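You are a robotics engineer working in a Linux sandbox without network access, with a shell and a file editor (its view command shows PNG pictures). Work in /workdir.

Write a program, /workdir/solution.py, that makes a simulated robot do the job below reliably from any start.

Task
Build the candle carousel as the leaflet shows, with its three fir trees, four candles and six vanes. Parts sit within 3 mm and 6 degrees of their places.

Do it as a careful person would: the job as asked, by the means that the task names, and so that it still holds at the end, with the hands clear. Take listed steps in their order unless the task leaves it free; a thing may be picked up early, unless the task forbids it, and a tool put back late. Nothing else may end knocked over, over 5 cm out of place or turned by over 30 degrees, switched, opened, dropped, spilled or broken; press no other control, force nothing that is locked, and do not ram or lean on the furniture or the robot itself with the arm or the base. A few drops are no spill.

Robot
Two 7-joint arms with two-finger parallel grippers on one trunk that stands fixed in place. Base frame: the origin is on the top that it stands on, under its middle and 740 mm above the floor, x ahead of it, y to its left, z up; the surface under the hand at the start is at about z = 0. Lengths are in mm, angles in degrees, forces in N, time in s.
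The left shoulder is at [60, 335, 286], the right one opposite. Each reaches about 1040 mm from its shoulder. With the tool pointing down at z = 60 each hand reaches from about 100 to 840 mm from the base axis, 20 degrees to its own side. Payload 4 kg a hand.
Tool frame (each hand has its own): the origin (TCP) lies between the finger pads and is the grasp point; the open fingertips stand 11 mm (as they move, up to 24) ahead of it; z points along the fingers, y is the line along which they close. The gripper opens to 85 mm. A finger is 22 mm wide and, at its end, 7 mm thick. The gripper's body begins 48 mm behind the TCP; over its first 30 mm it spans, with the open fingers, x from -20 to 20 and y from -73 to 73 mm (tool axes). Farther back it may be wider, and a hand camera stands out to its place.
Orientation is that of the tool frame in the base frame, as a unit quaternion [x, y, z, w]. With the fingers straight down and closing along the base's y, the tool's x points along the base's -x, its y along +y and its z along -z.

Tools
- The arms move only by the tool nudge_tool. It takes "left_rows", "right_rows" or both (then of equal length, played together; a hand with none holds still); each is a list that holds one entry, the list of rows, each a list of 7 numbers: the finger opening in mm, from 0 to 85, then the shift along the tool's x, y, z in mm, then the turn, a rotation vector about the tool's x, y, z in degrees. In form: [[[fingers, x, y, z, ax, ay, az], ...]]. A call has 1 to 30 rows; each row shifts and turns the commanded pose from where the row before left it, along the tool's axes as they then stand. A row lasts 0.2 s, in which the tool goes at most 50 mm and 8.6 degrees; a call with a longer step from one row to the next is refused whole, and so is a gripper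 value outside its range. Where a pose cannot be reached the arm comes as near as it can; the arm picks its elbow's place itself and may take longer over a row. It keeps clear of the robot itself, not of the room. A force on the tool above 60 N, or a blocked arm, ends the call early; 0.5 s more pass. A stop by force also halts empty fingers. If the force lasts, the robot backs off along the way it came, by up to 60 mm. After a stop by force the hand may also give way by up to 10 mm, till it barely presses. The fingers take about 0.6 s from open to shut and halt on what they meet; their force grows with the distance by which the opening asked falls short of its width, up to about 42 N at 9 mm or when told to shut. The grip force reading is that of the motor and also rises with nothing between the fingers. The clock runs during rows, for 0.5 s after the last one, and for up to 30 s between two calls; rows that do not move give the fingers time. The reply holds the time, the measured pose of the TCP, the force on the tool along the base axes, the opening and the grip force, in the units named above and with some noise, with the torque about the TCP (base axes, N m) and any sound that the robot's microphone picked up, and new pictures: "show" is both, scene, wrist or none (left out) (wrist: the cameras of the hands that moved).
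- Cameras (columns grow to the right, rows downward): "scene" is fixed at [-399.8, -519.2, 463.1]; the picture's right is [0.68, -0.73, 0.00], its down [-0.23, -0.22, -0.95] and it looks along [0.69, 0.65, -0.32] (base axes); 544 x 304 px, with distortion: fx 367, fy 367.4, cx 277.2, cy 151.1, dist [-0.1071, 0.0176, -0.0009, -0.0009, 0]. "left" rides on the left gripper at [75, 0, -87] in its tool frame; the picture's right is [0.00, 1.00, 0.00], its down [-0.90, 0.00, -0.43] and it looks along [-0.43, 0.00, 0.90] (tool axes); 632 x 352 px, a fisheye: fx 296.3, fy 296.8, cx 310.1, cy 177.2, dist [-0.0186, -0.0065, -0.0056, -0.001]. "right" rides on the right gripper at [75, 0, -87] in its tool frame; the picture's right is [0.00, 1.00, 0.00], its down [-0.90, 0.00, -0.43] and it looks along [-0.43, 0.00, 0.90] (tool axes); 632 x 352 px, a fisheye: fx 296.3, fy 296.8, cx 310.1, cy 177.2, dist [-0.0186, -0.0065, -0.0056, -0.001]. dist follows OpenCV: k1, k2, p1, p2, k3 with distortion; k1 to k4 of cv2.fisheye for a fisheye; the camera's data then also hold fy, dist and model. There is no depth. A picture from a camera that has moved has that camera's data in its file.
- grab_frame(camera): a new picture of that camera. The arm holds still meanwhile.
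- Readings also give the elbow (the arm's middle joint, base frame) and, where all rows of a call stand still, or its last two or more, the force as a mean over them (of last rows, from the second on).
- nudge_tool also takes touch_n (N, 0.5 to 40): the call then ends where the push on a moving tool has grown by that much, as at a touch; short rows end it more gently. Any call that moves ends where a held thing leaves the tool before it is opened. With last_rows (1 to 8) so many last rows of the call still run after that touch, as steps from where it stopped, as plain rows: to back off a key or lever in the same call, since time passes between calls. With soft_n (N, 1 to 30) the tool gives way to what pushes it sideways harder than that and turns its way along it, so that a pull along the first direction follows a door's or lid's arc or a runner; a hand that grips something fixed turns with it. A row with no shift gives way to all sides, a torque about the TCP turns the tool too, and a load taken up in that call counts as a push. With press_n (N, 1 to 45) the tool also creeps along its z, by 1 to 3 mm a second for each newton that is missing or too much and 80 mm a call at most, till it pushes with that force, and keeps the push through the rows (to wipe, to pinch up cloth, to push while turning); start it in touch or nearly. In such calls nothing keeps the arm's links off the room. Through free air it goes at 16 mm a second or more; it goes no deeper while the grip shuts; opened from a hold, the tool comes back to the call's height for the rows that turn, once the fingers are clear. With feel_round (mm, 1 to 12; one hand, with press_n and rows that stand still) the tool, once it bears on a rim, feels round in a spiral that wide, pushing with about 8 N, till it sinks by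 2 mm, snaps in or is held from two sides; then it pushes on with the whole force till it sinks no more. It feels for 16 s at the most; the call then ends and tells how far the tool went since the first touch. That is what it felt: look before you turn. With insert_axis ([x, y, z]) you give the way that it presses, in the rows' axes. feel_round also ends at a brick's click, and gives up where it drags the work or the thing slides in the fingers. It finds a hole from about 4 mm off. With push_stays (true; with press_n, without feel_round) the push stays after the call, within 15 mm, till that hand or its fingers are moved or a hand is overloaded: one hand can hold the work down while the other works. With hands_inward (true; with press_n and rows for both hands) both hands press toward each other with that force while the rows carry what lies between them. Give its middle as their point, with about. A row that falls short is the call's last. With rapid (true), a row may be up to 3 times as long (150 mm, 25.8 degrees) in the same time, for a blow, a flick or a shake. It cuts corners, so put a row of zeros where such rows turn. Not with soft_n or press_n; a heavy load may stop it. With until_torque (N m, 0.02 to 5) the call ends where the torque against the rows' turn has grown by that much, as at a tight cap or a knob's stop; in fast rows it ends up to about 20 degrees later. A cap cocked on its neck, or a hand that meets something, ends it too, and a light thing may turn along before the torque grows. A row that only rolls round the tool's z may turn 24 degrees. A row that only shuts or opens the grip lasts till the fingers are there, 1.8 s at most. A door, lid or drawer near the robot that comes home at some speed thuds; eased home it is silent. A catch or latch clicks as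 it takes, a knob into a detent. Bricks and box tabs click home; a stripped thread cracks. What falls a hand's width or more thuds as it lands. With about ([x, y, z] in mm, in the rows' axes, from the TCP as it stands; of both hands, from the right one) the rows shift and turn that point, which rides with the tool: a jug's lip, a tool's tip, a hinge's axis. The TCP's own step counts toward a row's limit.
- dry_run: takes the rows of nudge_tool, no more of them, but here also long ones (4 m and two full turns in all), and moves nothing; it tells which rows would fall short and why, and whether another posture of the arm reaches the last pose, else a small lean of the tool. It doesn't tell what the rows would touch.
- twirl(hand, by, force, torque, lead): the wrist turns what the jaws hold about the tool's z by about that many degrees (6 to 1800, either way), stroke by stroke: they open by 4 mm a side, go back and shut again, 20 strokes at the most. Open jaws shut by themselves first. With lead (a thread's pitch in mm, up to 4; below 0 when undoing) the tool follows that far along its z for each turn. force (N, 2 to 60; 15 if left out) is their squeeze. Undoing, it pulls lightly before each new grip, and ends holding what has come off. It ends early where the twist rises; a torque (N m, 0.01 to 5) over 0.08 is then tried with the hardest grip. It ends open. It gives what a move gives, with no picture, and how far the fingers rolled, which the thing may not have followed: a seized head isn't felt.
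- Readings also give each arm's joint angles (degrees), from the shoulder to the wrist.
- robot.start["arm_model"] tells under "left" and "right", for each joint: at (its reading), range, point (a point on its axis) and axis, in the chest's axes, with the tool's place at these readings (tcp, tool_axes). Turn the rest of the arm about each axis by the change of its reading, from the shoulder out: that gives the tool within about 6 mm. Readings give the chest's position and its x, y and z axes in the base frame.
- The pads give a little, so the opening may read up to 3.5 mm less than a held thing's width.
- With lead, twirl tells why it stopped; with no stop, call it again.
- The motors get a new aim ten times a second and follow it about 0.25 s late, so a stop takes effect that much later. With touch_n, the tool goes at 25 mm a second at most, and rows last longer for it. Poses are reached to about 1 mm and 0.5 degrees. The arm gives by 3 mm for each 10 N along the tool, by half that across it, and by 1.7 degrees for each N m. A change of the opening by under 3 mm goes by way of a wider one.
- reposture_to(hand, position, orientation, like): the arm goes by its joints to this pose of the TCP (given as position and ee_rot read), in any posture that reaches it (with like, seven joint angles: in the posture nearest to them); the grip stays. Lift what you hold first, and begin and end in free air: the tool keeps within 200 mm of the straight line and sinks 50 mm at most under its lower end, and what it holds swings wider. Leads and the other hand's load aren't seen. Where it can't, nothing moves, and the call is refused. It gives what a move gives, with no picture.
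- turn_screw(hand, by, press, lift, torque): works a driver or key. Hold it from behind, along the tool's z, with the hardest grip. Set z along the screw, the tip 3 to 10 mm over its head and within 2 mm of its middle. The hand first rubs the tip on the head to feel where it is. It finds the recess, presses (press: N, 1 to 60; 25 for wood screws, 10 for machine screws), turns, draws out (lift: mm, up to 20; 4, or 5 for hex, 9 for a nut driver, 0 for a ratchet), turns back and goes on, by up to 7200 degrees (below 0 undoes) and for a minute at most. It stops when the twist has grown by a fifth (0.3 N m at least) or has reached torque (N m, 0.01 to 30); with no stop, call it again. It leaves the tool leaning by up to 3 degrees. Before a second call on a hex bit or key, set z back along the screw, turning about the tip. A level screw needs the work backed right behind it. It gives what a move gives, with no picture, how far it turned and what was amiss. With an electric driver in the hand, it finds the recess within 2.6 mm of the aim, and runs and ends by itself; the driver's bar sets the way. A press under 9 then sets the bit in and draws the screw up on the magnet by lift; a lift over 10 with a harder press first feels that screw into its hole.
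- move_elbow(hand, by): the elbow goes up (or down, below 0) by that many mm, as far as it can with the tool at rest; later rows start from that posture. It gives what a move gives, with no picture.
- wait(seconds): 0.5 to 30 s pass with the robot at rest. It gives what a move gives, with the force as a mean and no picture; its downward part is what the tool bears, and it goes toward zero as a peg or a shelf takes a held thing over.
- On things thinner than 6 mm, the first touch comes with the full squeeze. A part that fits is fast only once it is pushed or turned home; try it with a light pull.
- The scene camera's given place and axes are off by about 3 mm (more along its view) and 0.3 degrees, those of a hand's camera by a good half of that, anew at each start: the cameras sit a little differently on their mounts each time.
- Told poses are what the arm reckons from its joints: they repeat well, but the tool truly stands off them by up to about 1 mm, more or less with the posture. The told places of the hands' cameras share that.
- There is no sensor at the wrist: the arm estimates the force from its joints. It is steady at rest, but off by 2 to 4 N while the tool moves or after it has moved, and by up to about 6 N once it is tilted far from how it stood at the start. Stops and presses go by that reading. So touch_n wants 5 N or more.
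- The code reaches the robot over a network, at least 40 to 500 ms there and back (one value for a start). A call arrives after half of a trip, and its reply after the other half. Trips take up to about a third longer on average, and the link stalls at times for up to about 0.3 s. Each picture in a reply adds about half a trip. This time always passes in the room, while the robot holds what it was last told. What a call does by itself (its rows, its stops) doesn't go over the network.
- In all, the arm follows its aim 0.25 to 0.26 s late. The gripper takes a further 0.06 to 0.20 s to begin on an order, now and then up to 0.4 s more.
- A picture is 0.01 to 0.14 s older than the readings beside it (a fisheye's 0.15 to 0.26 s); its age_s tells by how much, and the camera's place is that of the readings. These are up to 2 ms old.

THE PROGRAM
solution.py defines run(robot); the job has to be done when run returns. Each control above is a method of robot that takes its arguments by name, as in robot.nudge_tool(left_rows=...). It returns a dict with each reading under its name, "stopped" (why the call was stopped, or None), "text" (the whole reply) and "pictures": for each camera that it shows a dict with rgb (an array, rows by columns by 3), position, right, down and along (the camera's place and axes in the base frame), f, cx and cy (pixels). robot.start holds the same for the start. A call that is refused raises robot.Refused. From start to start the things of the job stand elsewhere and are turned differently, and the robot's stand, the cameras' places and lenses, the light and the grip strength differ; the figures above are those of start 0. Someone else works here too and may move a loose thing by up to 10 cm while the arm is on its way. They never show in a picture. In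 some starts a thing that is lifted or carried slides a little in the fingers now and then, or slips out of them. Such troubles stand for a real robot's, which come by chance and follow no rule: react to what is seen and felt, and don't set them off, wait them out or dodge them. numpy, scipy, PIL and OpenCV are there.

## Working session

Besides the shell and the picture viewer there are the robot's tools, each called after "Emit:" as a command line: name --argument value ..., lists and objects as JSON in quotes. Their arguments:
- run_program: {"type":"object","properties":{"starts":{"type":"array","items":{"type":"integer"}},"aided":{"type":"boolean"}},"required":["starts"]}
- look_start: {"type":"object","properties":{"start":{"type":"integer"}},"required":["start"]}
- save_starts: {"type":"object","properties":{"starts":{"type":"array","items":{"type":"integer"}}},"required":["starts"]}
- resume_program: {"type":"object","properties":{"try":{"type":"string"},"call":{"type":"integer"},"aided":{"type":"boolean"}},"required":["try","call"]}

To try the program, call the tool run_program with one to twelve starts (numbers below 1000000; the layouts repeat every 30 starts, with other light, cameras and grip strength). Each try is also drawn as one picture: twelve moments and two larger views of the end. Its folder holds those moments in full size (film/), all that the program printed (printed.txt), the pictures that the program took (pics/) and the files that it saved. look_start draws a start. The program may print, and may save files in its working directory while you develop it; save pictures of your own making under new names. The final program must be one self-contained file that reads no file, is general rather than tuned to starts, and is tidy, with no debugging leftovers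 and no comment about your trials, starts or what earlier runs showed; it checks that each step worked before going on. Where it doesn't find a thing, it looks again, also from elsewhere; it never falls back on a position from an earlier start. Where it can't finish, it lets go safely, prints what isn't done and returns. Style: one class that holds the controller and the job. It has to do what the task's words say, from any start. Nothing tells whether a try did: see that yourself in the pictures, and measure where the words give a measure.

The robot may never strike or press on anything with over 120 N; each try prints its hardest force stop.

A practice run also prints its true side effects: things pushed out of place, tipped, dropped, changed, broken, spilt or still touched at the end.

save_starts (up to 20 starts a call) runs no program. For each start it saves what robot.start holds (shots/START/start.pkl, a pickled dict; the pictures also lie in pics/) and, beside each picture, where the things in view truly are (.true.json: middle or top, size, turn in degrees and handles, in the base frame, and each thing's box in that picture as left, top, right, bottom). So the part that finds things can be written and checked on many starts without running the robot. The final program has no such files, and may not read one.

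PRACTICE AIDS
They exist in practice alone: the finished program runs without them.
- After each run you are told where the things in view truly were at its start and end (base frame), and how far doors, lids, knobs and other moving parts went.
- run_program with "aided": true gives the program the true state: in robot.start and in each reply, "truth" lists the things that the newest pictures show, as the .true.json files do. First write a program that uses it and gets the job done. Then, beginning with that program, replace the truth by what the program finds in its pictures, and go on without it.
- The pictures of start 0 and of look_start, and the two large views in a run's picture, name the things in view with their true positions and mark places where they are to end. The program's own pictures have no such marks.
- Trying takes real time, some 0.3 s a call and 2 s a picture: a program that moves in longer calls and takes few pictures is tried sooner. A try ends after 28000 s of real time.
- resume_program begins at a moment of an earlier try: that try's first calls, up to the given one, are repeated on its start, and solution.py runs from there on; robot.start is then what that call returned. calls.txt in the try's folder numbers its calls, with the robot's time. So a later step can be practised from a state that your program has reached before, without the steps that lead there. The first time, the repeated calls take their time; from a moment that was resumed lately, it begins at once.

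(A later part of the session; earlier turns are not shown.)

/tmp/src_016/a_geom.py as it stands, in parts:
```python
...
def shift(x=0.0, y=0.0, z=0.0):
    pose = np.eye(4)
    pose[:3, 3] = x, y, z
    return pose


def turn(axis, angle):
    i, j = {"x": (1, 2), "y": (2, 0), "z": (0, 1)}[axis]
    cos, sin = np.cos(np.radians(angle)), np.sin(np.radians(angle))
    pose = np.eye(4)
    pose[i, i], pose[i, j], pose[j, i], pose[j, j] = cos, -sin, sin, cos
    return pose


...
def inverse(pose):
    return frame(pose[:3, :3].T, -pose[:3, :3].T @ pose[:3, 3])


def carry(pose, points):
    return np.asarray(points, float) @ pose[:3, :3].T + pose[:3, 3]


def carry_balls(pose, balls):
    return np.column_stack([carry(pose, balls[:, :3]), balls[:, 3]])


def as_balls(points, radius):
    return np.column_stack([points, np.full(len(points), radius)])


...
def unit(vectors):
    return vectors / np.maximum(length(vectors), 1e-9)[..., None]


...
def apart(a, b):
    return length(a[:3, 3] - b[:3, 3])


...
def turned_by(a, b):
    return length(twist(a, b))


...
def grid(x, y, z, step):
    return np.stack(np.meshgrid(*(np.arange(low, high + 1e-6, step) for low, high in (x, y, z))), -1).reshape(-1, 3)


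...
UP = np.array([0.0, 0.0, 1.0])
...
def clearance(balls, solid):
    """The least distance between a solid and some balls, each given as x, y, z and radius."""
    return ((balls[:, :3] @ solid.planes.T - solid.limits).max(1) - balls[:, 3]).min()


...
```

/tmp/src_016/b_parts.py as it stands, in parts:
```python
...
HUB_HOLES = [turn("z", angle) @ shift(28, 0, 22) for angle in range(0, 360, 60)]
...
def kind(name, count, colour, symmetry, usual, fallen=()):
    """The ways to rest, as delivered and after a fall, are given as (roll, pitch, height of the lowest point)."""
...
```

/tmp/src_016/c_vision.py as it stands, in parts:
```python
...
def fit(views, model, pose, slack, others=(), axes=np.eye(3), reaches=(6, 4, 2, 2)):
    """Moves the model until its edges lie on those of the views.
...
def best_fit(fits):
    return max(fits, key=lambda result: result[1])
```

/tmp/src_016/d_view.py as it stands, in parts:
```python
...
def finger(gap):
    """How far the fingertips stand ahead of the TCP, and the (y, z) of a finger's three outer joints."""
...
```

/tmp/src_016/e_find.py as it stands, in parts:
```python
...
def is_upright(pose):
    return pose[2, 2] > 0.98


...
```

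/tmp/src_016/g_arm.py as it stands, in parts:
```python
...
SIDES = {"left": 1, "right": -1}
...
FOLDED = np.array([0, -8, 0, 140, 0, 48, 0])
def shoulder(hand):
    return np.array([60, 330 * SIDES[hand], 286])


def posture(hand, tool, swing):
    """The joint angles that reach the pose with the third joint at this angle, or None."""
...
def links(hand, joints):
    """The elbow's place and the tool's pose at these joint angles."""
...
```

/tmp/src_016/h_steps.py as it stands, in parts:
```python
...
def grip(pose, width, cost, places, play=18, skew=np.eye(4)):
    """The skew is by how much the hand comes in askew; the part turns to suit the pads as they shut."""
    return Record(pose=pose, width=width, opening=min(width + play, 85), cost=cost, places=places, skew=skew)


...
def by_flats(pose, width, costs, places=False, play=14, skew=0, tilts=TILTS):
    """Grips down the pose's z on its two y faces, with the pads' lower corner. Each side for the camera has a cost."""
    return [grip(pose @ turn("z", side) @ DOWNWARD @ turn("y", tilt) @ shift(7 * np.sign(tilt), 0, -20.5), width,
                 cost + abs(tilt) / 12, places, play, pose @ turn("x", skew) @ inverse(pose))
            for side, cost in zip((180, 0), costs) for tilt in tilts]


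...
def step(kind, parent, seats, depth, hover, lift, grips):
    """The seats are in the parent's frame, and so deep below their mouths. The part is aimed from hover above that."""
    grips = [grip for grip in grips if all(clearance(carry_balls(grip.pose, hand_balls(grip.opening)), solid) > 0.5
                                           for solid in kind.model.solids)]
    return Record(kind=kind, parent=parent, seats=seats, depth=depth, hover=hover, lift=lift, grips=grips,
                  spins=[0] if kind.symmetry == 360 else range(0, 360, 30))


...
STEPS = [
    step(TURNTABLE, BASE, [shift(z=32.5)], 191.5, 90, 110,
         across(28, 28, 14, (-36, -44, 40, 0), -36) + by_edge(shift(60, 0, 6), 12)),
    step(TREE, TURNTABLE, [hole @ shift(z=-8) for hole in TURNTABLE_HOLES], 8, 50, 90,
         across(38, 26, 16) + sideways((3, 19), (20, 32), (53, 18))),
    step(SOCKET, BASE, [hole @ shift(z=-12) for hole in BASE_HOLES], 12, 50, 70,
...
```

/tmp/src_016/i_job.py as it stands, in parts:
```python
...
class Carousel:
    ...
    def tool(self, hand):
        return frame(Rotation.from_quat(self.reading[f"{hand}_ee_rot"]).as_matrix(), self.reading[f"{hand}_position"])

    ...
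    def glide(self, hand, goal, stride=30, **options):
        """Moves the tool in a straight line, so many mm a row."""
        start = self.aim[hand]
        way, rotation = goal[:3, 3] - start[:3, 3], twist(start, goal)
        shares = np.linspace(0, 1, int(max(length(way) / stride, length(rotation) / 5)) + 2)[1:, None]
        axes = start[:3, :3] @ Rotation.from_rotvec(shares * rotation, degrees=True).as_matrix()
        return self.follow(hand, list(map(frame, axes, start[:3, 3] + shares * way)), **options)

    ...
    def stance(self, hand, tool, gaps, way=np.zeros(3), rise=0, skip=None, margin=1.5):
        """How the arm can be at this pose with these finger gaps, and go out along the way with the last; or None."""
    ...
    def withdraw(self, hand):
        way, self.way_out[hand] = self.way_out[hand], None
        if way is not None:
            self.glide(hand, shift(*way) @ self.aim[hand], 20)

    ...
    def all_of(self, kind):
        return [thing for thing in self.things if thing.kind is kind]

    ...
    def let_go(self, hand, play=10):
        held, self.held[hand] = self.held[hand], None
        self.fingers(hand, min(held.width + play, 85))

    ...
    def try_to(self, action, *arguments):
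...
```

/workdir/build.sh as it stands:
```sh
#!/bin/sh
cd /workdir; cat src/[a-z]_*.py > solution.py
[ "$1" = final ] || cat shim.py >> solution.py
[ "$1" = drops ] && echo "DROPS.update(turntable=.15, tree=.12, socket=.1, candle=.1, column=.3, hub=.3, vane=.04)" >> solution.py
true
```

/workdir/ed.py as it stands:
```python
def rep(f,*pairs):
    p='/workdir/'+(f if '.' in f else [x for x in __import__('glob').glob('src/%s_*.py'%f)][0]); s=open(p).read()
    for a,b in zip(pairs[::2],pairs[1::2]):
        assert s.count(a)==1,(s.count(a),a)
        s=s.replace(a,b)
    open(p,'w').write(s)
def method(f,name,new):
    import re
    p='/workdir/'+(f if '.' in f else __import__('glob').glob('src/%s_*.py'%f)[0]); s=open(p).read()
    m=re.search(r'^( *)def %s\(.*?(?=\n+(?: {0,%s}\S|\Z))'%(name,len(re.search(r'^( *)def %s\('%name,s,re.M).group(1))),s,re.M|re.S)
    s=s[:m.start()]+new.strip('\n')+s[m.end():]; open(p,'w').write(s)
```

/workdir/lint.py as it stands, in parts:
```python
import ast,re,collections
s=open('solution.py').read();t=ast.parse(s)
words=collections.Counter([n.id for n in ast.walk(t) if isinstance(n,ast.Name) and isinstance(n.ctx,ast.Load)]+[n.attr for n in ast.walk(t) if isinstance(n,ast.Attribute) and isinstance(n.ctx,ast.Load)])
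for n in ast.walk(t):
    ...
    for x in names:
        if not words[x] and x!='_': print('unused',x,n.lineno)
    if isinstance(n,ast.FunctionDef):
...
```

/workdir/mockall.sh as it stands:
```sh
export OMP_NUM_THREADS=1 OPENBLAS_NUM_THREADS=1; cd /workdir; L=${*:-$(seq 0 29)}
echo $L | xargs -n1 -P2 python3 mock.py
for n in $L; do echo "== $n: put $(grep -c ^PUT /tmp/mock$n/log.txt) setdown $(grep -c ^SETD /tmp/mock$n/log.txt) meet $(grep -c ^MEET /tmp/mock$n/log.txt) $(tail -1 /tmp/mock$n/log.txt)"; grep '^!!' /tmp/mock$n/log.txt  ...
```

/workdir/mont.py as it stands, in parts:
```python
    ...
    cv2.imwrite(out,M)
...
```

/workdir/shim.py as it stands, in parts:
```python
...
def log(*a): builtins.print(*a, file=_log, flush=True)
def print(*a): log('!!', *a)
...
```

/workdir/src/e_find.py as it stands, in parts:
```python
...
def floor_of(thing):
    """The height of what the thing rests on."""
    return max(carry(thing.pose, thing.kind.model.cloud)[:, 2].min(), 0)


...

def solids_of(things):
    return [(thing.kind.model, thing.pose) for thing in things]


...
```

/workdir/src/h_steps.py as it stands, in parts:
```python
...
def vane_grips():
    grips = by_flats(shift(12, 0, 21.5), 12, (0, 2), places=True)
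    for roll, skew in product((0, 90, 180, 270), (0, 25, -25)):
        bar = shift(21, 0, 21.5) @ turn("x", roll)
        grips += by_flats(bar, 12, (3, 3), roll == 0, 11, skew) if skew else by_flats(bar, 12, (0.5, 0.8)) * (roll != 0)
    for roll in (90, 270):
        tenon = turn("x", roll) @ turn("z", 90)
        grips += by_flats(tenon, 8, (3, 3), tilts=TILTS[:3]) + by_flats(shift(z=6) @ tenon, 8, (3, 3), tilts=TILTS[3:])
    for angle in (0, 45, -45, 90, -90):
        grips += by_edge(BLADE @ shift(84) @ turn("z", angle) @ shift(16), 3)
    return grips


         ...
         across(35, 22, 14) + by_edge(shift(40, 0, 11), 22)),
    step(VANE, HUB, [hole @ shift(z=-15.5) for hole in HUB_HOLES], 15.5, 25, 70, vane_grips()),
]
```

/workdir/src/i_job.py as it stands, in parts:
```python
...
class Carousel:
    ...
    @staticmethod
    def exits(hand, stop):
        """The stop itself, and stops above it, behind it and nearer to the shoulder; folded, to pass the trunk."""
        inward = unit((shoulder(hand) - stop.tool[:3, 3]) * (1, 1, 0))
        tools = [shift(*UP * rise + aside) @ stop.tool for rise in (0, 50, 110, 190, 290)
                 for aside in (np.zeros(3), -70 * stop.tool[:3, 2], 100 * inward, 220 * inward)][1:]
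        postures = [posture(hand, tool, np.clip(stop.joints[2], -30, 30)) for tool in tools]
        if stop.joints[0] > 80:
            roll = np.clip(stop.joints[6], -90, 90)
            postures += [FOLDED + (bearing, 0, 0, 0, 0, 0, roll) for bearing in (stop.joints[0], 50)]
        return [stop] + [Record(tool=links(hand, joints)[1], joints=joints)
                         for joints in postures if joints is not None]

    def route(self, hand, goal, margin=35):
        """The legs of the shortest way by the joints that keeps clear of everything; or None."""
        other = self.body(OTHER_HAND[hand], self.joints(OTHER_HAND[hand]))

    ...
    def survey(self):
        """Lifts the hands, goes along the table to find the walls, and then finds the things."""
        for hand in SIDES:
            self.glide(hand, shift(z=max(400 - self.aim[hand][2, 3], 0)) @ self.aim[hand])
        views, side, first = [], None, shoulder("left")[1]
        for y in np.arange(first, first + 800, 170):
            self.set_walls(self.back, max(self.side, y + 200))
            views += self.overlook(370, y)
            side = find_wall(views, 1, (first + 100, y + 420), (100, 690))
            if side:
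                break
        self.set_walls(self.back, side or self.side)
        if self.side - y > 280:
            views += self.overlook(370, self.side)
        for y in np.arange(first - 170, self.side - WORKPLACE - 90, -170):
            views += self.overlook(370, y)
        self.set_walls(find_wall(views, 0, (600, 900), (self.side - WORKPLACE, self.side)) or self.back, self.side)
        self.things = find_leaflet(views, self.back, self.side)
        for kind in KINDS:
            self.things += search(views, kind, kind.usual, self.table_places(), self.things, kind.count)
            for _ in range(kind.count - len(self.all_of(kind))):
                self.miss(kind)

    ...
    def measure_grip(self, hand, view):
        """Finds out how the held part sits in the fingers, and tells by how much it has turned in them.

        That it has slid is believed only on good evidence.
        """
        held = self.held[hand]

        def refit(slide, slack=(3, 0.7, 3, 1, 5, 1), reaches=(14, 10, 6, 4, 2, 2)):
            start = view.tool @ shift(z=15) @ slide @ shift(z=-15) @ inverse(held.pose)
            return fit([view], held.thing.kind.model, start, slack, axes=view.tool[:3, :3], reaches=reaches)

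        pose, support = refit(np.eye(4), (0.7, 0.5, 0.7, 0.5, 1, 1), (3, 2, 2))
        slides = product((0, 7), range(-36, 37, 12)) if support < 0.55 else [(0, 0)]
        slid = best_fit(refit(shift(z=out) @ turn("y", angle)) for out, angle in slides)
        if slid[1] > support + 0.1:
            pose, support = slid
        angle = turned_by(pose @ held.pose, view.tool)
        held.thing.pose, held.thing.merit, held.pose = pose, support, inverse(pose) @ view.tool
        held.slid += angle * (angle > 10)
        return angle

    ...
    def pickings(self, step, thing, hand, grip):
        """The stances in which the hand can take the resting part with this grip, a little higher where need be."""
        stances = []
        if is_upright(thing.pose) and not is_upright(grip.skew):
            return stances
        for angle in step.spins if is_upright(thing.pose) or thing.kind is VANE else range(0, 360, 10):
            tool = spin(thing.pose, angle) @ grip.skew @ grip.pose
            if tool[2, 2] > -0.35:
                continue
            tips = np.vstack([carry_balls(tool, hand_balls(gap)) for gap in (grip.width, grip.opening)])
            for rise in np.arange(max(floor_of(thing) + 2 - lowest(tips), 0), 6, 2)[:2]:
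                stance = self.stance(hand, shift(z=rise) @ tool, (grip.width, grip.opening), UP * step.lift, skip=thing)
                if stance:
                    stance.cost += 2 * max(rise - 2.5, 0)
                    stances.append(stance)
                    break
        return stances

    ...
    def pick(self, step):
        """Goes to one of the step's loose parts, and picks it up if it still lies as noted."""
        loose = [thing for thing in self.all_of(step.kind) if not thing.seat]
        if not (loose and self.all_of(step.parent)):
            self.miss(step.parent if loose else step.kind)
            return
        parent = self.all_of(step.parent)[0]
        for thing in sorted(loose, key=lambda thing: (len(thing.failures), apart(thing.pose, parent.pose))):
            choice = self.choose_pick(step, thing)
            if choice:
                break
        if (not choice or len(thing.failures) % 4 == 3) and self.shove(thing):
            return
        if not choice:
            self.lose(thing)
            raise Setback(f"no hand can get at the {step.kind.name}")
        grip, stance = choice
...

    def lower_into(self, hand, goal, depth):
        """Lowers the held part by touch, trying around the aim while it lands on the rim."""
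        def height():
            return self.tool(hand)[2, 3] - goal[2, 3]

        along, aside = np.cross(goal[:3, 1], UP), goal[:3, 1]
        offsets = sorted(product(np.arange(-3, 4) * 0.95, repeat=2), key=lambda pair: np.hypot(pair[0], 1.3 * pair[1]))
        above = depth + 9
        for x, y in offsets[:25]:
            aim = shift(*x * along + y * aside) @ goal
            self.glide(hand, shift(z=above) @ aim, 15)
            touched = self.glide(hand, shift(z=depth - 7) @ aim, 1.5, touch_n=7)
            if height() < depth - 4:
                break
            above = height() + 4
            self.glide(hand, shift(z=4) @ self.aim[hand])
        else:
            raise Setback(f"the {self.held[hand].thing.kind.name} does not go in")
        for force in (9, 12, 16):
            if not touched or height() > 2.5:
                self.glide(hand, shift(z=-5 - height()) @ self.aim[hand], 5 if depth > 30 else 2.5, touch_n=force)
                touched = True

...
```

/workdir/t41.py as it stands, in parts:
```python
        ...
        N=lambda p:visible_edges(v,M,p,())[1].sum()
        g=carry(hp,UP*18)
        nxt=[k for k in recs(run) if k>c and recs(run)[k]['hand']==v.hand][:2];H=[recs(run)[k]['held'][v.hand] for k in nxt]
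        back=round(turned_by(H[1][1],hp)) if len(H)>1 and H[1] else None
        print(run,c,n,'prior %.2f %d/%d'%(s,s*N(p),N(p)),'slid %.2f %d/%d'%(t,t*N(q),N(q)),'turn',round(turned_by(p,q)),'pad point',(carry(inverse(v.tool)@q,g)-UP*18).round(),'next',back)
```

```bash
cd /workdir && time python3 t41.py; python3 t42.py
```

```text
012:43 404 vane prior 0.33 29/89 slid 0.51 39/79 turn 5 pad point [-1. -1.  4.] next None
012:44 566 vane prior 0.22 23/105 slid 0.54 61/112 turn 36 pad point [ 0. -3. 11.] next 36
012:44 588 vane prior 0.39 42/109 slid 0.68 64/94 turn 26 pad point [-2. -0. -9.] next 153
013:41 363 socket prior 0.24 16/68 slid 0.42 21/51 turn 31 pad point [ 0.  0. -4.] next 31
013:41 445 socket prior 0.32 16/50 slid 0.55 29/55 turn 7 pad point [ 1. -0.  8.] next 65
013:41 448 socket prior 0.38 21/55 slid 0.63 48/76 turn 57 pad point [-3.  0.  7.] next 58
013:42 308 candle prior 0.38 17/47 slid 0.94 50/53 turn 9 pad point [ 0. -0. -2.] next 9
013:47 576 vane prior 0.38 19/51 slid 0.65 39/61 turn 7 pad point [ 6. -1. -0.] next 92
013:47 703 vane prior 0.42 42/99 slid 0.89 106/119 turn 3 pad point [ 3. -0.  1.] next None
013:51 123 tree prior 0.45 53/118 slid 0.79 95/121 turn 11 pad point [3. 1. 4.] next None
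013:51 801 vane prior 0.69 82/119 slid 0.91 108/119 turn 1 pad point [1. 0. 2.] next None
014:53 377 hub prior 0.27 22/83 slid 0.74 70/95 turn 2 pad point [3. 0. 9.] next None
014:55 398 hub prior 0.40 33/84 slid 0.78 62/81 turn 10 pad point [ 2. -0.  5.] next None
014:55 655 vane prior 0.34 29/87 slid 0.62 54/87 turn 6 pad point [-1. -1.  5.] next None
014:59 237 candle prior 0.63 27/43 slid 0.85 41/48 turn 9 pad point [-2.  0.  0.] next 10
014:59 371 hub prior 0.71 137/194 slid 0.94 182/193 turn 8 pad point [-1.  0.  0.] next None
015:60 667 vane prior 0.55 42/78 slid 0.94 74/80 turn 2 pad point [-4. -0.  4.] next 153
015:69 511 vane prior 0.38 14/37 slid 0.76 28/37 turn 24 pad point [-3.  0.  8.] next None
015:69 514 vane prior 0.47 15/33 slid 0.90 24/27 turn 30 pad point [ 4. -1. -1.] next None
015:80 599 vane prior 0.74 31/43 slid 0.92 47/51 turn 9 pad point [-0.  0.  2.] next 8
015:83 601 vane prior 0.61 24/40 slid 0.86 31/37 turn 2 pad point [ 2.  0. -4.] next None
015:85 577 vane prior 0.41 28/68 slid 0.53 25/48 turn 30 pad point [ 3. -1. -8.] next 29
015:85 590 vane prior 0.12 7/58 slid 0.31 19/61 turn 37 pad point [ 4.  1. -2.] next 38
015:85 604 vane prior 0.22 14/65 slid 0.63 22/36 turn 42 pad point [ 5. -1.  5.] next 42
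015:85 616 vane prior 0.46 6/13 slid 0.62 24/39 turn 32 pad point [ 2. -0. -1.] next 41
015:85 619 vane prior 0.00 0/5 slid 0.50 6/12 turn 9 pad point [-2.  0.  5.] next 23
015:85 625 vane prior 0.09 5/53 slid 0.56 15/27 turn 33 pad point [ 2. -0.  4.] next 18
015:85 638 vane prior 0.00 0/6 slid 0.62 9/15 turn 15 pad point [ 3. -0.  6.] next 14
016:115 728 vane prior 0.83 80/96 slid 0.94 95/101 turn 1 pad point [-1.  0.  4.] next None
016:119 561 vane prior 0.47 55/117 slid 0.90 103/115 turn 3 pad point [1. 0. 1.] next 1
016:61 784 vane prior 0.20 20/101 slid 0.56 64/114 turn 14 pad point [-1. -3.  4.] next None
016:61 798 vane prior 0.48 52/108 slid 0.64 68/106 turn 11 pad point [ 1. -1. -1.] next 163
016:64 551 vane prior 0.40 40/103 slid 0.81 76/94 turn 6 pad point [-1.  1.  1.] next None
016:68 462 vane prior 0.50 20/40 slid 0.77 27/36 turn 26 pad point [-4. -0. 11.] next None
016:68 555 vane prior 0.43 42/99 slid 0.58 52/90 turn 4 pad point [-0. -1.  3.] next None
016:70 403 vane prior 0.49 20/41 slid 0.71 23/33 turn 25 pad point [-4.  0. 12.] next 102
016:72 272 candle prior 0.65 30/46 slid 0.95 39/41 turn 1 pad point [ 1.  0. -5.] next None
012 [(1, 21), (2, 2), (3, 13), (5, 1), (8, 2), (9, 1), (11, 1)]
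013 [(1, 21), (3, 14), (21, 1)]
014 [(1, 17), (3, 11), (11, 1), (14, 1)]
015 [(1, 33), (2, 3), (3, 26), (8, 1)]
016 [(1, 49), (2, 1), (3, 15), (11, 5), (14, 1)]
real	0m5.579s
user	0m4.730s
sys	0m0.798s
```

```bash
cd /workdir && cat src/a_geom.py | sed -n 1,205p; grep -n "def finger" -A14 src/d_view.py
```

```text
"""Builds the candle carousel with two arms, guided by the two hand cameras.

Every part has a small solid model. Its colour gives a first place, its edges the exact one.
Grips and ways are chosen against a model of the table, and each part is set down by touch.
Lengths are in mm and angles in degrees; a pose is a 4 x 4 matrix in the base frame.
"""
from contextlib import suppress
from functools import lru_cache, partial
from itertools import cycle, product
from types import SimpleNamespace as Record

import cv2
import numpy as np
from scipy import ndimage
from scipy.sparse.csgraph import dijkstra
from scipy.spatial.distance import cdist
from scipy.spatial.transform import Rotation

# ---------------------------------------------------------------- geometry


def shift(x=0.0, y=0.0, z=0.0):
    pose = np.eye(4)
    pose[:3, 3] = x, y, z
    return pose


def turn(axis, angle):
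    i, j = {"x": (1, 2), "y": (2, 0), "z": (0, 1)}[axis]
    cos, sin = np.cos(np.radians(angle)), np.sin(np.radians(angle))
    pose = np.eye(4)
    pose[i, i], pose[i, j], pose[j, i], pose[j, j] = cos, -sin, sin, cos
    return pose


def frame(axes, origin):
    pose = np.eye(4)
    pose[:3, :3], pose[:3, 3] = axes, origin
    return pose


def inverse(pose):
    return frame(pose[:3, :3].T, -pose[:3, :3].T @ pose[:3, 3])


def carry(pose, points):
    return np.asarray(points, float) @ pose[:3, :3].T + pose[:3, 3]


def carry_balls(pose, balls):
    return np.column_stack([carry(pose, balls[:, :3]), balls[:, 3]])


def as_balls(points, radius):
    return np.column_stack([points, np.full(len(points), radius)])


def length(vectors):
    return np.sqrt(np.sum(np.square(vectors), axis=-1))


def unit(vectors):
    return vectors / np.maximum(length(vectors), 1e-9)[..., None]


def wrap(angle, period=360.0):
    return (angle + period / 2) % period - period / 2


def heading(vector):
    return np.degrees(np.arctan2(vector[1], vector[0]))


def between(a, b):
    return np.degrees(np.arccos(np.clip(a @ b, -1, 1)))


def apart(a, b):
    return length(a[:3, 3] - b[:3, 3])


def twist(a, b):
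    """The rotation vector, in the axes of pose a, that turns it into pose b."""
    return Rotation.from_matrix(a[:3, :3].T @ b[:3, :3]).as_rotvec(degrees=True)


def turned_by(a, b):
    return length(twist(a, b))


def spokes(count, first=0.0):
    angles = np.radians(first + np.arange(count) * 360.0 / count)
    return np.stack([np.cos(angles), np.sin(angles), 0 * angles], -1)


def grid(x, y, z, step):
    return np.stack(np.meshgrid(*(np.arange(low, high + 1e-6, step) for low, high in (x, y, z))), -1).reshape(-1, 3)


def thin_out(points, step):
    return points[np.unique(np.floor(points / step), axis=0, return_index=True)[1]]


UP = np.array([0.0, 0.0, 1.0])
DOWNWARD = turn("x", 180)

# ---------------------------------------------------------------- solid models
# A solid is convex. Each row of its edges holds a point, the edge's direction and the normals
# of the two faces that meet there.


def edge_rows(points, directions, first, second):
    return np.hstack(np.broadcast_arrays(points, directions, first, second))


def edge_line(a, b, first, second, spacing):
    count = max(2, round(length(b - a) / spacing))
    along = (np.arange(count)[:, None] + 1) / (count + 1)
    return edge_rows(a + along * (b - a), unit(b - a), first, second)


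def convex(corners, normals, edges, **more):
    """Besides its faces, a solid has planes that touch its corners, so that they tell distances well."""
    planes = np.vstack([normals, unit(np.array([way for way in product((-1, 0, 1), repeat=3) if any(way)]))])
    limits = (corners @ planes.T).max(0)
    return Record(corners=corners, normals=normals, offsets=limits[:len(normals)], planes=planes, limits=limits,
                  edges=np.vstack(edges), **more)


def clearance(balls, solid):
    """The least distance between a solid and some balls, each given as x, y, z and radius."""
    return ((balls[:, :3] @ solid.planes.T - solid.limits).max(1) - balls[:, 3]).min()


def prism(outline, low, high, pose=np.eye(4), spacing=2.5):
    """A convex outline, given anticlockwise, drawn out along z."""
    bottom = carry(pose, [(x, y, low) for x, y in outline])
    top = carry(pose, [(x, y, high) for x, y in outline])
    up = pose[:3, 2]
    sides = unit(np.cross(np.roll(top, -1, 0) - top, up))
    edges = []
    for i, side in enumerate(sides):
        k = (i + 1) % len(sides)
        edges += [edge_line(top[i], top[k], up, side, spacing),
                  edge_line(bottom[i], bottom[k], -up, side, spacing),
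                  edge_line(bottom[k], top[k], side, sides[k], spacing)]
    return convex(np.vstack([bottom, top]), np.vstack([sides, up, -up]), edges)


def block(x, y, z, pose=np.eye(4), spacing=2.5):
    return prism([(x[0], y[0]), (x[1], y[0]), (x[1], y[1]), (x[0], y[1])], *z, pose, spacing)


def turned(*profile, sides=32):
    """The solids of a part turned about z, from its (radius, height) pairs."""
    out, round_about = spokes(sides), spokes(sides, 90)
    solids = []
    for (r0, z0), (r1, z1) in zip(profile, profile[1:]):
        if z1 <= z0:
            continue
        bottom, top = out * r0 + UP * z0, out * r1 + UP * z1
        before, side, after = (unit(spokes(sides, k * 180 / sides) * (z1 - z0) + UP * (r0 - r1)) for k in (-1, 0, 1))
        edges = [edge_line(*ends, max(2.5, (z1 - z0) / 25)) for ends in zip(bottom, top, before, after)]
        smooth = solids and solids[-1].radius == r0 and between(solids[-1].normals[0], side[0]) < 35
        if smooth:
            solids[-1].edges[-sides:, 6:9] = side
        else:
            edges.append(edge_rows(bottom, round_about, -UP, side))
        edges.append(edge_rows(top, round_about, UP, side))
        solids.append(convex(np.vstack([bottom, top]), np.vstack([side, UP, -UP]), edges, radius=r1))
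    return solids


def round_hole(pose, radius, count=24):
    return edge_rows(carry(pose, spokes(count) * radius), spokes(count, 90), UP, UP)


def square_hole(pose, side):
    corners = carry(pose, spokes(4, 45) * side / np.sqrt(2))
    return np.vstack([edge_line(corners[i - 1], corners[i], UP, UP, side / 5) for i in range(4)])


def piece(model, point, reach):
    """The model with only those edges that lie near the point."""
    near = length(model.edges[:, :3] - point) < reach
    return Record(**{**vars(model), "edges": model.edges[near], "is_hole": model.is_hole[near]})


def shape(solids, holes=()):
    """A model: its edges for measuring, a cloud on its skin for keeping clear, a few inner points for finding."""
    edges = np.vstack([solid.edges for solid in solids] + list(holes))
    is_hole = np.arange(len(edges)) >= sum(len(solid.edges) for solid in solids)
    skin = []
    for solid in solids:
        points = grid(*zip(solid.corners.min(0) + 1, solid.corners.max(0)), step=4)
        depth = (solid.offsets - points @ solid.normals.T).min(1)
        skin.append(points[(depth >= 0) & (depth < 4)])
    skin = np.vstack(skin)
    cloud = np.vstack([thin_out(edges[:, :3], 2.5), skin])
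    middle = skin.mean(0)
    return Record(solids=solids, edges=edges, is_hole=is_hole, cloud=cloud, middle=middle,
                  radius=length(cloud - middle).max(), balls=as_balls(thin_out(cloud, 10), 2),
                  inner=skin[(np.arange(30) * 0.618 % 1 * len(skin)).astype(int)])


8:def finger(gap):
9-    """How far the fingertips stand ahead of the TCP, and the (y, z) of a finger's three outer joints."""
10-    swing = np.arcsin((gap / 2 - 5.5) / 57.5)
11-    tip = 57.5 * np.cos(swing) - 33
12-    crank = np.radians(33.3) - swing
13-    return tip, np.array([(gap / 2 + 7.7, tip - 44.5), (gap / 2 + 25.7, tip - 51),
14-                          (30.6 + 31.7 * np.cos(crank), -83.5 + 31.7 * np.sin(crank))])
15-
16-
17-def fill(view, mask, clouds, corner=(0, 0), value=1):
18-    """Paints the outline of each cloud of points into the mask."""
19-    for cloud in clouds:
20-        pixels = np.round((project(view, cloud) - corner) * 8).astype(np.int32)
21-        cv2.fillConvexPoly(mask, cv2.convexHull(pixels), value, cv2.LINE_8, 3)
22-    return mask
```

```bash
cd /workdir && python3 - <<'E'
s=open('t41.py').read()
s=s.replace("        g=carry(hp,UP*18)","""        g=carry(hp,UP*18)
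        tip=finger(v.gap)[0];pad=as_balls([(x,0,tip-z) for x in np.arange(-10.5,11,1.5) for z in np.arange(.75,36,1.5)],0)
        def O(p):
            pts=carry(inverse(p)@v.tool,pad[:,:3]);return int(np.any([(pts@s.normals.T<s.offsets).all(1) for s in M.solids],0).sum()*2.25)""").replace("'next',back)","'next',back,'overlap',O(p),O(q))")
open('t43.py','w').write(s)
E
python3 t43.py | awk '{ if ($0 ~ /turn [1-9][0-9] /) print }'
```

```text
012:44 566 vane prior 0.22 23/105 slid 0.54 61/112 turn 36 pad point [ 0. -3. 11.] next 36 overlap 135 4
012:44 588 vane prior 0.39 42/109 slid 0.68 64/94 turn 26 pad point [-2. -0. -9.] next 153 overlap 2 105
013:41 363 socket prior 0.24 16/68 slid 0.42 21/51 turn 31 pad point [ 0.  0. -4.] next 31 overlap 258 321
013:41 448 socket prior 0.38 21/55 slid 0.63 48/76 turn 57 pad point [-3.  0.  7.] next 58 overlap 168 141
013:51 123 tree prior 0.45 53/118 slid 0.79 95/121 turn 11 pad point [3. 1. 4.] next None overlap 182 130
014:55 398 hub prior 0.40 33/84 slid 0.78 62/81 turn 10 pad point [ 2. -0.  5.] next None overlap 499 400
015:69 511 vane prior 0.38 14/37 slid 0.76 28/37 turn 24 pad point [-3.  0.  8.] next None overlap 168 13
015:69 514 vane prior 0.47 15/33 slid 0.90 24/27 turn 30 pad point [ 4. -1. -1.] next None overlap 13 90
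015:85 577 vane prior 0.41 28/68 slid 0.53 25/48 turn 30 pad point [ 3. -1. -8.] next 29 overlap 213 310
015:85 590 vane prior 0.12 7/58 slid 0.31 19/61 turn 37 pad point [ 4.  1. -2.] next 38 overlap 308 272
015:85 604 vane prior 0.22 14/65 slid 0.63 22/36 turn 42 pad point [ 5. -1.  5.] next 42 overlap 270 290
015:85 616 vane prior 0.46 6/13 slid 0.62 24/39 turn 32 pad point [ 2. -0. -1.] next 41 overlap 290 420
015:85 625 vane prior 0.09 5/53 slid 0.56 15/27 turn 33 pad point [ 2. -0.  4.] next 18 overlap 398 236
015:85 638 vane prior 0.00 0/6 slid 0.62 9/15 turn 15 pad point [ 3. -0.  6.] next 14 overlap 236 159
016:61 784 vane prior 0.20 20/101 slid 0.56 64/114 turn 14 pad point [-1. -3.  4.] next None overlap 56 11
016:61 798 vane prior 0.48 52/108 slid 0.64 68/106 turn 11 pad point [ 1. -1. -1.] next 163 overlap 9 20
016:68 462 vane prior 0.50 20/40 slid 0.77 27/36 turn 26 pad point [-4. -0. 11.] next None overlap 236 9
016:70 403 vane prior 0.49 20/41 slid 0.71 23/33 turn 25 pad point [-4.  0. 12.] next 102 overlap 202 4
```

```bash
cd /workdir && cat > t44.py <<'E'
import re,sys,glob,numpy as np
from scipy.spatial.transform import Rotation
from collections import Counter
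A=lambda s:np.array(s.split(),float)
C={}
for f in sorted(glob.glob('runs/%s*/log.txt'%(sys.argv[1] if len(sys.argv)>1 else '01[2-6]'))):
    B=0
    for l in open(f):
        m=re.match(r'PUT (\w+) (\w+) \[(.*?)\] \[(.*?)\]',l)
        if m: B=0;hand=m[2];p=A(m[3]);R=Rotation.from_euler('ZYX',A(m[4]),degrees=True).as_matrix()
        m=re.match(r' locate hub merit \S+ \[(.*?)\]',l)
        if m: hub=A(m[1])
        if re.match(r"  c(\d+) .*'touch_n': 7}",l): B+=1
        if l.startswith(' LOWERED vane'):
            along=np.cross(R[:,1],(0,0,1));out=(p-hub)*(1,1,0)
            tilt=round(np.degrees(np.arcsin(R[:,2]@along))/5)*5
            C.setdefault((bool(along@out>0),tilt,hand),Counter())[B]+=1
for k in sorted(C): print(k,sorted(C[k].items()))
E
python3 t44.py
```

```text
(True, -20, 'left') [(1, 1)]
(True, -20, 'right') [(1, 1), (3, 1)]
(True, 0, 'left') [(1, 114), (2, 6), (3, 62), (5, 1), (8, 2), (9, 1), (11, 5), (14, 2), (21, 1)]
(True, 0, 'right') [(1, 21), (3, 15), (8, 1), (11, 2)]
(True, 5, 'left') [(3, 1)]
(True, 20, 'left') [(1, 3)]
(True, 35, 'left') [(1, 1)]
```

```bash
cd /workdir && python3 - <<'E'
from ed import *
rep('h','[hole @ shift(z=-15.5) for hole in HUB_HOLES]','[hole @ shift(0.6, 0, -15.5) for hole in HUB_HOLES]',
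'''    for roll, skew in product((0, 90, 180, 270), (0, 25, -25)):
        bar = shift(21, 0, 21.5) @ turn("x", roll)
        grips += by_flats(bar, 12, (3, 3), roll == 0, 11, skew) if skew else by_flats(bar, 12, (0.5, 0.8)) * (roll != 0)
''','''    for roll in (0, 90, 180, 270):
        bar = shift(21, 0, 21.5) @ turn("x", roll)
        grips += by_flats(bar, 12, (0.5, 0.8)) if roll else []
        for skew in (14, -14, 25, -25):
            grips += by_flats(bar, 12, [abs(skew) / 5] * 2, roll == 0, 11, skew)
''')
rep('e','''    return max(carry(thing.pose, thing.kind.model.cloud)[:, 2].min(), 0)
''','''    height = carry(thing.pose, thing.kind.model.cloud)[:, 2].min()
    return height if height > 2.5 else 0
''',
'''def solids_of(things):''','''def between_pads(tool, model, pose):
    pads = carry_balls(inverse(pose) @ tool, as_balls(grid((-7.5, 7.5), (0, 0), (-9, 21), 3), 0))
    return any(clearance(pads, solid) < 0 for solid in model.solids)


def solids_of(things):''')
method('i','exits','''
    def exits(hand, stop):
        """The stop itself, and stops above it, behind it and nearer to the shoulder; folded, to pass the trunk."""
        inward = unit((shoulder(hand) - stop.tool[:3, 3]) * (1, 1, 0))
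        tools = [shift(*UP * rise + aside) @ stop.tool for rise in (0, 50, 110, 190, 290)
                 for aside in (np.zeros(3), -70 * stop.tool[:3, 2], 100 * inward, 220 * inward)]
        postures = [posture(hand, tool, np.clip(stop.joints[2], -30, 30)) for tool in tools[1:]]
        if abs(stop.joints[2]) > 10:
            postures += [posture(hand, tool, 0) for tool in tools]
        if stop.joints[0] > 80:
            roll = np.clip(stop.joints[6], -90, 90)
            postures += [FOLDED + (bearing, 0, 0, 0, 0, 0, roll) for bearing in (stop.joints[0], 50)]
        return [stop] + [Record(tool=links(hand, joints)[1], joints=joints)
                         for joints in postures if joints is not None]
''')
rep('i','''        slid = best_fit(refit(shift(z=out) @ turn("y", angle)) for out, angle in slides)
        if slid[1] > support + 0.1:
            pose, support = slid
''','''        fits = [refit(shift(z=out) @ turn("y", angle)) for out, angle in slides]
        better = [slid for slid in fits if slid[1] > support + 0.1 and between_pads(view.tool, model, slid[0])]
        pose, support = best_fit([(pose, support), *better])
''',
'''        held = self.held[hand]

        def refit(''','''        held = self.held[hand]
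        model = held.thing.kind.model

        def refit(''',
'return fit([view], held.thing.kind.model, start, slack','return fit([view], model, start, slack',
'''                    stance.cost += 2 * max(rise - 2.5, 0)
''','''                    stance.cost += 2 * max(rise - 2.5, 0)
                    stance.tool = shift(z=max(rise - 2 * askew, 0)) @ tool
''',
'''        stances = []
        if is_upright(thing.pose) and not is_upright(grip.skew):
''','''        stances, askew = [], not is_upright(grip.skew)
        if askew and is_upright(thing.pose):
''',
'''        parent = self.all_of(step.parent)[0]
        for thing in sorted(loose, key=lambda thing: (len(thing.failures), apart(thing.pose, parent.pose))):
''','''        halfway = shift(*self.all_of(step.parent)[0].pose[:2, 3] / 2)
        for thing in sorted(loose, key=lambda thing: (len(thing.failures) // 3, apart(thing.pose, halfway))):
''',
'''    def lower_into(self, hand, goal, depth):''','''    def let_down(self, hand):
        """Lowers the held part straight down until it rests on something, and lets go of it."""
        start = self.aim[hand]
        self.glide(hand, shift(z=-start[2, 3]) @ start, 5, touch_n=6)
        self.way_out[hand] = (start - self.aim[hand])[:3, 3]
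        self.let_go(hand, 16)
        self.withdraw(hand)

    def lower_into(self, hand, goal, depth):''',
'''        for hand in SIDES:
            if self.held[hand]:
                self.try_to(self.lay_down, hand)
''','''        for hand, action in product(SIDES, (self.lay_down, self.let_down)):
            if self.held[hand]:
                self.try_to(action, hand)
''')
E
./build.sh final && python3 lint.py; ./build.sh; python3 t40.py | grep -n "namespace\|None" | cut -c1-200
```

```text
unused run 1741
unused __init__ 971
1743 lines; long: []
40:None
41:[(namespace(tool=array([[ -0.96,   0.26,  -0.01, 102.4 ],
44:       [  0.  ,   0.  ,   0.  ,   1.  ]]), joints=array([ 63.5,  37.3, -30.1, 106.5,  37.5,  26.9,  47.4])), namespace(tool=array([[ -0.96,   0.26,  -0.01, 102.4 ],
47:       [  0.  ,   0.  ,   0.  ,   1.  ]]), joints=array([ 84.06,  33.14,   0.  , 107.34,  -5.82,  22.15,  85.77]))), (namespace(tool=array([[ -0.96,   0.26,  -0.01, 102.4 ],
50:       [  0.  ,   0.  ,   0.  ,   1.  ]]), joints=array([ 84.06,  33.14,   0.  , 107.34,  -5.82,  22.15,  85.77])), namespace(tool=array([[ -0.96,   0.26,  -0.01, 102.89],
53:       [  0.  ,   0.  ,   0.  ,   1.  ]]), joints=array([ 83.68,  20.  ,   0.  , 102.49,  -3.58,  40.1 ,  83.47]))), (namespace(tool=array([[ -0.96,   0.26,  -0.01, 102.89],
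56:       [  0.  ,   0.  ,   0.  ,   1.  ]]), joints=array([ 83.68,  20.  ,   0.  , 102.49,  -3.58,  40.1 ,  83.47])), namespace(tool=array([[   0.45,    0.  ,    0.89,  484.4 ],
```

```bash
cd /workdir && (sh mockall.sh > /tmp/mockall.txt 2>&1; echo done) 
```

```text
Still running in the background as job /tmp/bash_jobs.1000/8de231353d69 (pid 9131).
```

```bash
cd /workdir && cat /tmp/mockall.txt; python3 - <<'E'
import re,glob
from vw import *
G=STEPS[-1].grips
for n in range(30):
    t=open('/tmp/mock%d/log.txt'%n).read()
    s=[round(turned_by(G[int(g)].skew,np.eye(4))) for g in re.findall(r'PICK vane .*? grip (\d+)',t)]
    cpu=[float(x) for x in re.findall(r'cpu (\S+)',t)]
    if any(s) or (cpu and max(cpu)>15): print(n,s,max(cpu))
E
```

```text
== 0: put 20 setdown 0 meet 12 END 1080 s sim, 76 s real, 528 calls
== 1: put 20 setdown 0 meet 15 END 1062 s sim, 159 s real, 512 calls
      3 !! Setback: there is no free way for the left hand
== 2: put 20 setdown 0 meet 10 END 1037 s sim, 65 s real, 498 calls
== 3: put 20 setdown 0 meet 10 END 1012 s sim, 60 s real, 480 calls
== 4: put 20 setdown 0 meet 6 END 933 s sim, 63 s real, 443 calls
== 5: put 20 setdown 0 meet 10 END 975 s sim, 62 s real, 471 calls
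== 6: put 20 setdown 0 meet 8 END 976 s sim, 50 s real, 462 calls
== 7: put 20 setdown 0 meet 8 END 966 s sim, 58 s real, 467 calls
== 8: put 20 setdown 0 meet 12 END 1131 s sim, 143 s real, 546 calls
== 9: put 20 setdown 0 meet 7 END 940 s sim, 37 s real, 457 calls
== 10: put 20 setdown 0 meet 10 END 1025 s sim, 96 s real, 506 calls
      1 !! Setback: there is no free way for the left hand
== 11: put 20 setdown 0 meet 10 END 1048 s sim, 79 s real, 500 calls
== 12: put 0 setdown 0 meet 0 END 99 s sim, 0 s real, 37 calls
      1 !! Traceback (most recent call last):
== 13: put 20 setdown 0 meet 12 END 1097 s sim, 85 s real, 514 calls
== 14: put 20 setdown 0 meet 9 END 997 s sim, 83 s real, 489 calls
== 15: put 20 setdown 0 meet 8 END 931 s sim, 54 s real, 454 calls
== 16: put 20 setdown 0 meet 8 END 989 s sim, 31 s real, 473 calls
== 17: put 20 setdown 0 meet 10 END 1018 s sim, 61 s real, 488 calls
== 18: put 20 setdown 0 meet 8 END 942 s sim, 38 s real, 466 calls
== 19: put 20 setdown 0 meet 10 END 1001 s sim, 55 s real, 482 calls
== 20: put 20 setdown 0 meet 10 END 995 s sim, 44 s real, 477 calls
== 21: put 20 setdown 0 meet 12 END 1105 s sim, 95 s real, 520 calls
== 22: put 20 setdown 0 meet 10 END 1061 s sim, 59 s real, 514 calls
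== 23: put 20 setdown 0 meet 12 END 1139 s sim, 103 s real, 531 calls
== 24: put 20 setdown 0 meet 11 END 1077 s sim, 106 s real, 515 calls
== 25: put 20 setdown 0 meet 10 END 1027 s sim, 76 s real, 493 calls
== 26: put 20 setdown 0 meet 10 END 972 s sim, 56 s real, 467 calls
== 27: put 20 setdown 0 meet 12 END 1077 s sim, 61 s real, 519 calls
== 28: put 20 setdown 0 meet 12 END 1124 s sim, 108 s real, 546 calls
== 29: put 20 setdown 0 meet 8 END 1003 s sim, 86 s real, 483 calls
0 [0, 0, 14, 0, 0, 14] 2.5
1 [0, 0, 14, 0, 0, 0] 10.8
4 [0, 0, 0, 0, 14, 0] 7.5
7 [0, 14, 0, 0, 0, 0] 3.4
8 [0, 0, 14, 0, 14, 14] 9.8
9 [14, 0, 0, 0, 0, 0] 2.3
10 [0, 14, 0, 0, 0, 0] 6.6
11 [0, 14, 0, 0, 0, 0] 5.8
13 [0, 14, 0, 0, 0, 0] 6.4
18 [14, 0, 0, 0, 0, 0] 1.9
19 [14, 0, 0, 0, 0, 0] 3.6
21 [14, 0, 0, 0, 0, 14] 5.9
24 [0, 0, 0, 14, 0, 0] 10.4
25 [0, 14, 0, 0, 0, 14] 8.0
29 [0, 0, 0, 25, 0, 0] 5.2
```

```bash
cd /workdir && for n in 1 10; do grep -v '^  c\|^ found' /tmp/mock$n/log.txt | grep -B5 -A4 'no free way' | cut -c1-260; echo ----; done
```

```text
PICK vane [186.2 344.4   4.2] left grip 85 [175.5 359.4  28.1] [-117.8   37.9  151.8] cost 3.7 cpu 0.6
MEET left ['[ 481.6 -128.6  237.7] [ 90.  63. 180.]', '[ 481.4 -214.2  257.5] [ -32.5   46.5 -131.3]'] cpu 7.1
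 noroute left [ 48.3  35.7   0.  143.4  28.   46.8  31.8] [ 23.4  37.7   0.  102.3 -88.6  54.9 -46.2] [(11, -26), (14, -22), (18, -32), (19, -9), (22, -1), (23, 3), (24, 2), (33, -29), (35, -42)] arm 66 goal 66
 noroute left [ 48.3  35.7   0.  143.4  28.   46.8  31.8] [ 23.4  37.7   0.  102.3 -88.6  54.9 -46.2] [(11, -26), (14, -22), (18, -32), (19, -9), (22, -1), (23, 3), (24, 2), (33, -29), (35, -42)] arm 387 goal 449
 noroute left [ 48.3  35.7   0.  143.4  28.   46.8  31.8] [  0 -15   0  70   0  62   0] [(11, 15), (33, -17)] arm 387 goal 508
!! Setback: there is no free way for the left hand
MEET left ['[206.1  81.4  94.9] [ 141.6   43.  -118.4]', '[218.8  -4.2 110.2] [-93.3  68.3 159.9]'] cpu 7.8
 noroute left [ 48.3  35.7   0.  143.4  28.   46.8  31.8] [ -6.6  61.3   0.  143.4 -76.1  61.4 -17.7] [(7, 1), (11, -56), (12, -5)] arm 387 goal 475
 noroute left [ 48.3  35.7   0.  143.4  28.   46.8  31.8] [ -6.6  61.3   0.  143.4 -76.1  61.4 -17.7] [(7, 1), (11, -56), (12, -5)] arm 387 goal 475
 noroute left [ 48.3  35.7   0.  143.4  28.   46.8  31.8] [  0 -15   0  70   0  62   0] [(11, 15), (33, -17)] arm 387 goal 508
!! Setback: there is no free way for the left hand
MEET left ['[219.1  74.5 140.9] [-125.   87.   -0.]', '[182.1  22.  201. ] [ -84.6   26.3 -159.3]'] cpu 8.7
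 noroute left [ 48.3  35.7   0.  143.4  28.   46.8  31.8] [  0.4  69.4   0.  121.1 -55.4  87.    8.7] [(11, -53), (12, 6), (33, 4)] arm 387 goal 421
 noroute left [ 48.3  35.7   0.  143.4  28.   46.8  31.8] [  0.4  69.4   0.  121.1 -55.4  87.    8.7] [(11, -53), (12, 6), (33, 4)] arm 387 goal 421
 noroute left [ 48.3  35.7   0.  143.4  28.   46.8  31.8] [  0 -15   0  70   0  62   0] [(11, 15), (33, -17)] arm 387 goal 508
!! Setback: there is no free way for the left hand
MEET left ['[187.9   0.1 252.4] [ 125.   33. -180.]', '[236.  -68.9 226.7] [ 39.2  54.4 -84.8]'] cpu 10.8
MEET right ['[233.5 -67.8 107.1] [  45.5  -34.1 -108.2]', '[181.7   6.2 104.1] [ 125.   15. -180.]'] cpu 3.3
PUT vane left [415.   40.7 223.1] [-152.5    0.   180. ] cost 2.3
PICK vane [274.3 415.9   4.5] left grip 70 [262.5 439.5  29.6] [-107.9    5.1  172. ] cost 2.8 cpu 0.5
----
MEET right ['[185.8  32.1 245. ] [ 55. -15. 180.]', '[232.6  98.9 245.7] [ 125.1   51.8 -114.8]'] cpu 6.6
MEET left ['[228.2  33.3  98.2] [ 170.   -68.6 -108.4]', '[197.5 -51.5 104.9] [-117.2    6.6  145.9]'] cpu 3.6
 noroute left [ -2.3  36.3   0.  126.1 -50.4  86.1 -49.5] [   4.3   68.9    0.   126.4  -69.5   77.7 -145.2] [(35, 14)] arm 50 goal 126
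 noroute left [ -2.3  36.3   0.  126.1 -50.4  86.1 -49.5] [   4.3   68.9    0.   126.4  -69.5   77.7 -145.2] [(35, 14)] arm 403 goal 448
 noroute left [  0. -15.   0.  70.   0.  62.   0.] [   4.3   68.9    0.   126.4  -69.5   77.7 -145.2] [(20, -1), (35, 15)] arm 448 goal 448
!! Setback: there is no free way for the left hand
MEET left ['[191.7 -78.2 209.1] [-110.4   -8.6 -167.7]', '[ 216.1 -113.1  129.4] [-55.  75. 180.]'] cpu 3.8
PUT vane right [374.9 -84.6 225. ] [ 66.2   0.  180. ] cost 1.7
PICK vane [145.4 216.4   1.6] right grip 71 [122.  205.3  29.2] [-22.6  24.9 171.2] cost 4.1 cpu 0.5
MEET right ['[204.1 -48.4  97.3] [-132.6   38.9  124.4]', '[221.3  29.9 117.6] [ 151.9    7.9 -116.3]'] cpu 5.4
----
```

```bash
cd /workdir && python3 - <<'E'
from ed import *
rep('i','''        """The stop itself, and stops above it, behind it and nearer to the shoulder; folded, to pass the trunk."""
        inward = unit((shoulder(hand) - stop.tool[:3, 3]) * (1, 1, 0))
''','''        """The stop itself, and stops above it, behind it and in easier reach; folded, to pass the trunk."""
        inward = unit((shoulder(hand) - stop.tool[:3, 3]) * (1, 1, 0)) * (1 if stop.joints[3] < 132 else -0.5)
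''')
E
./build.sh; sh mockall.sh 1 9
```

```text
== 1: put 20 setdown 0 meet 12 END 1054 s sim, 87 s real, 498 calls
== 9: put 20 setdown 0 meet 7 END 940 s sim, 37 s real, 457 calls
```

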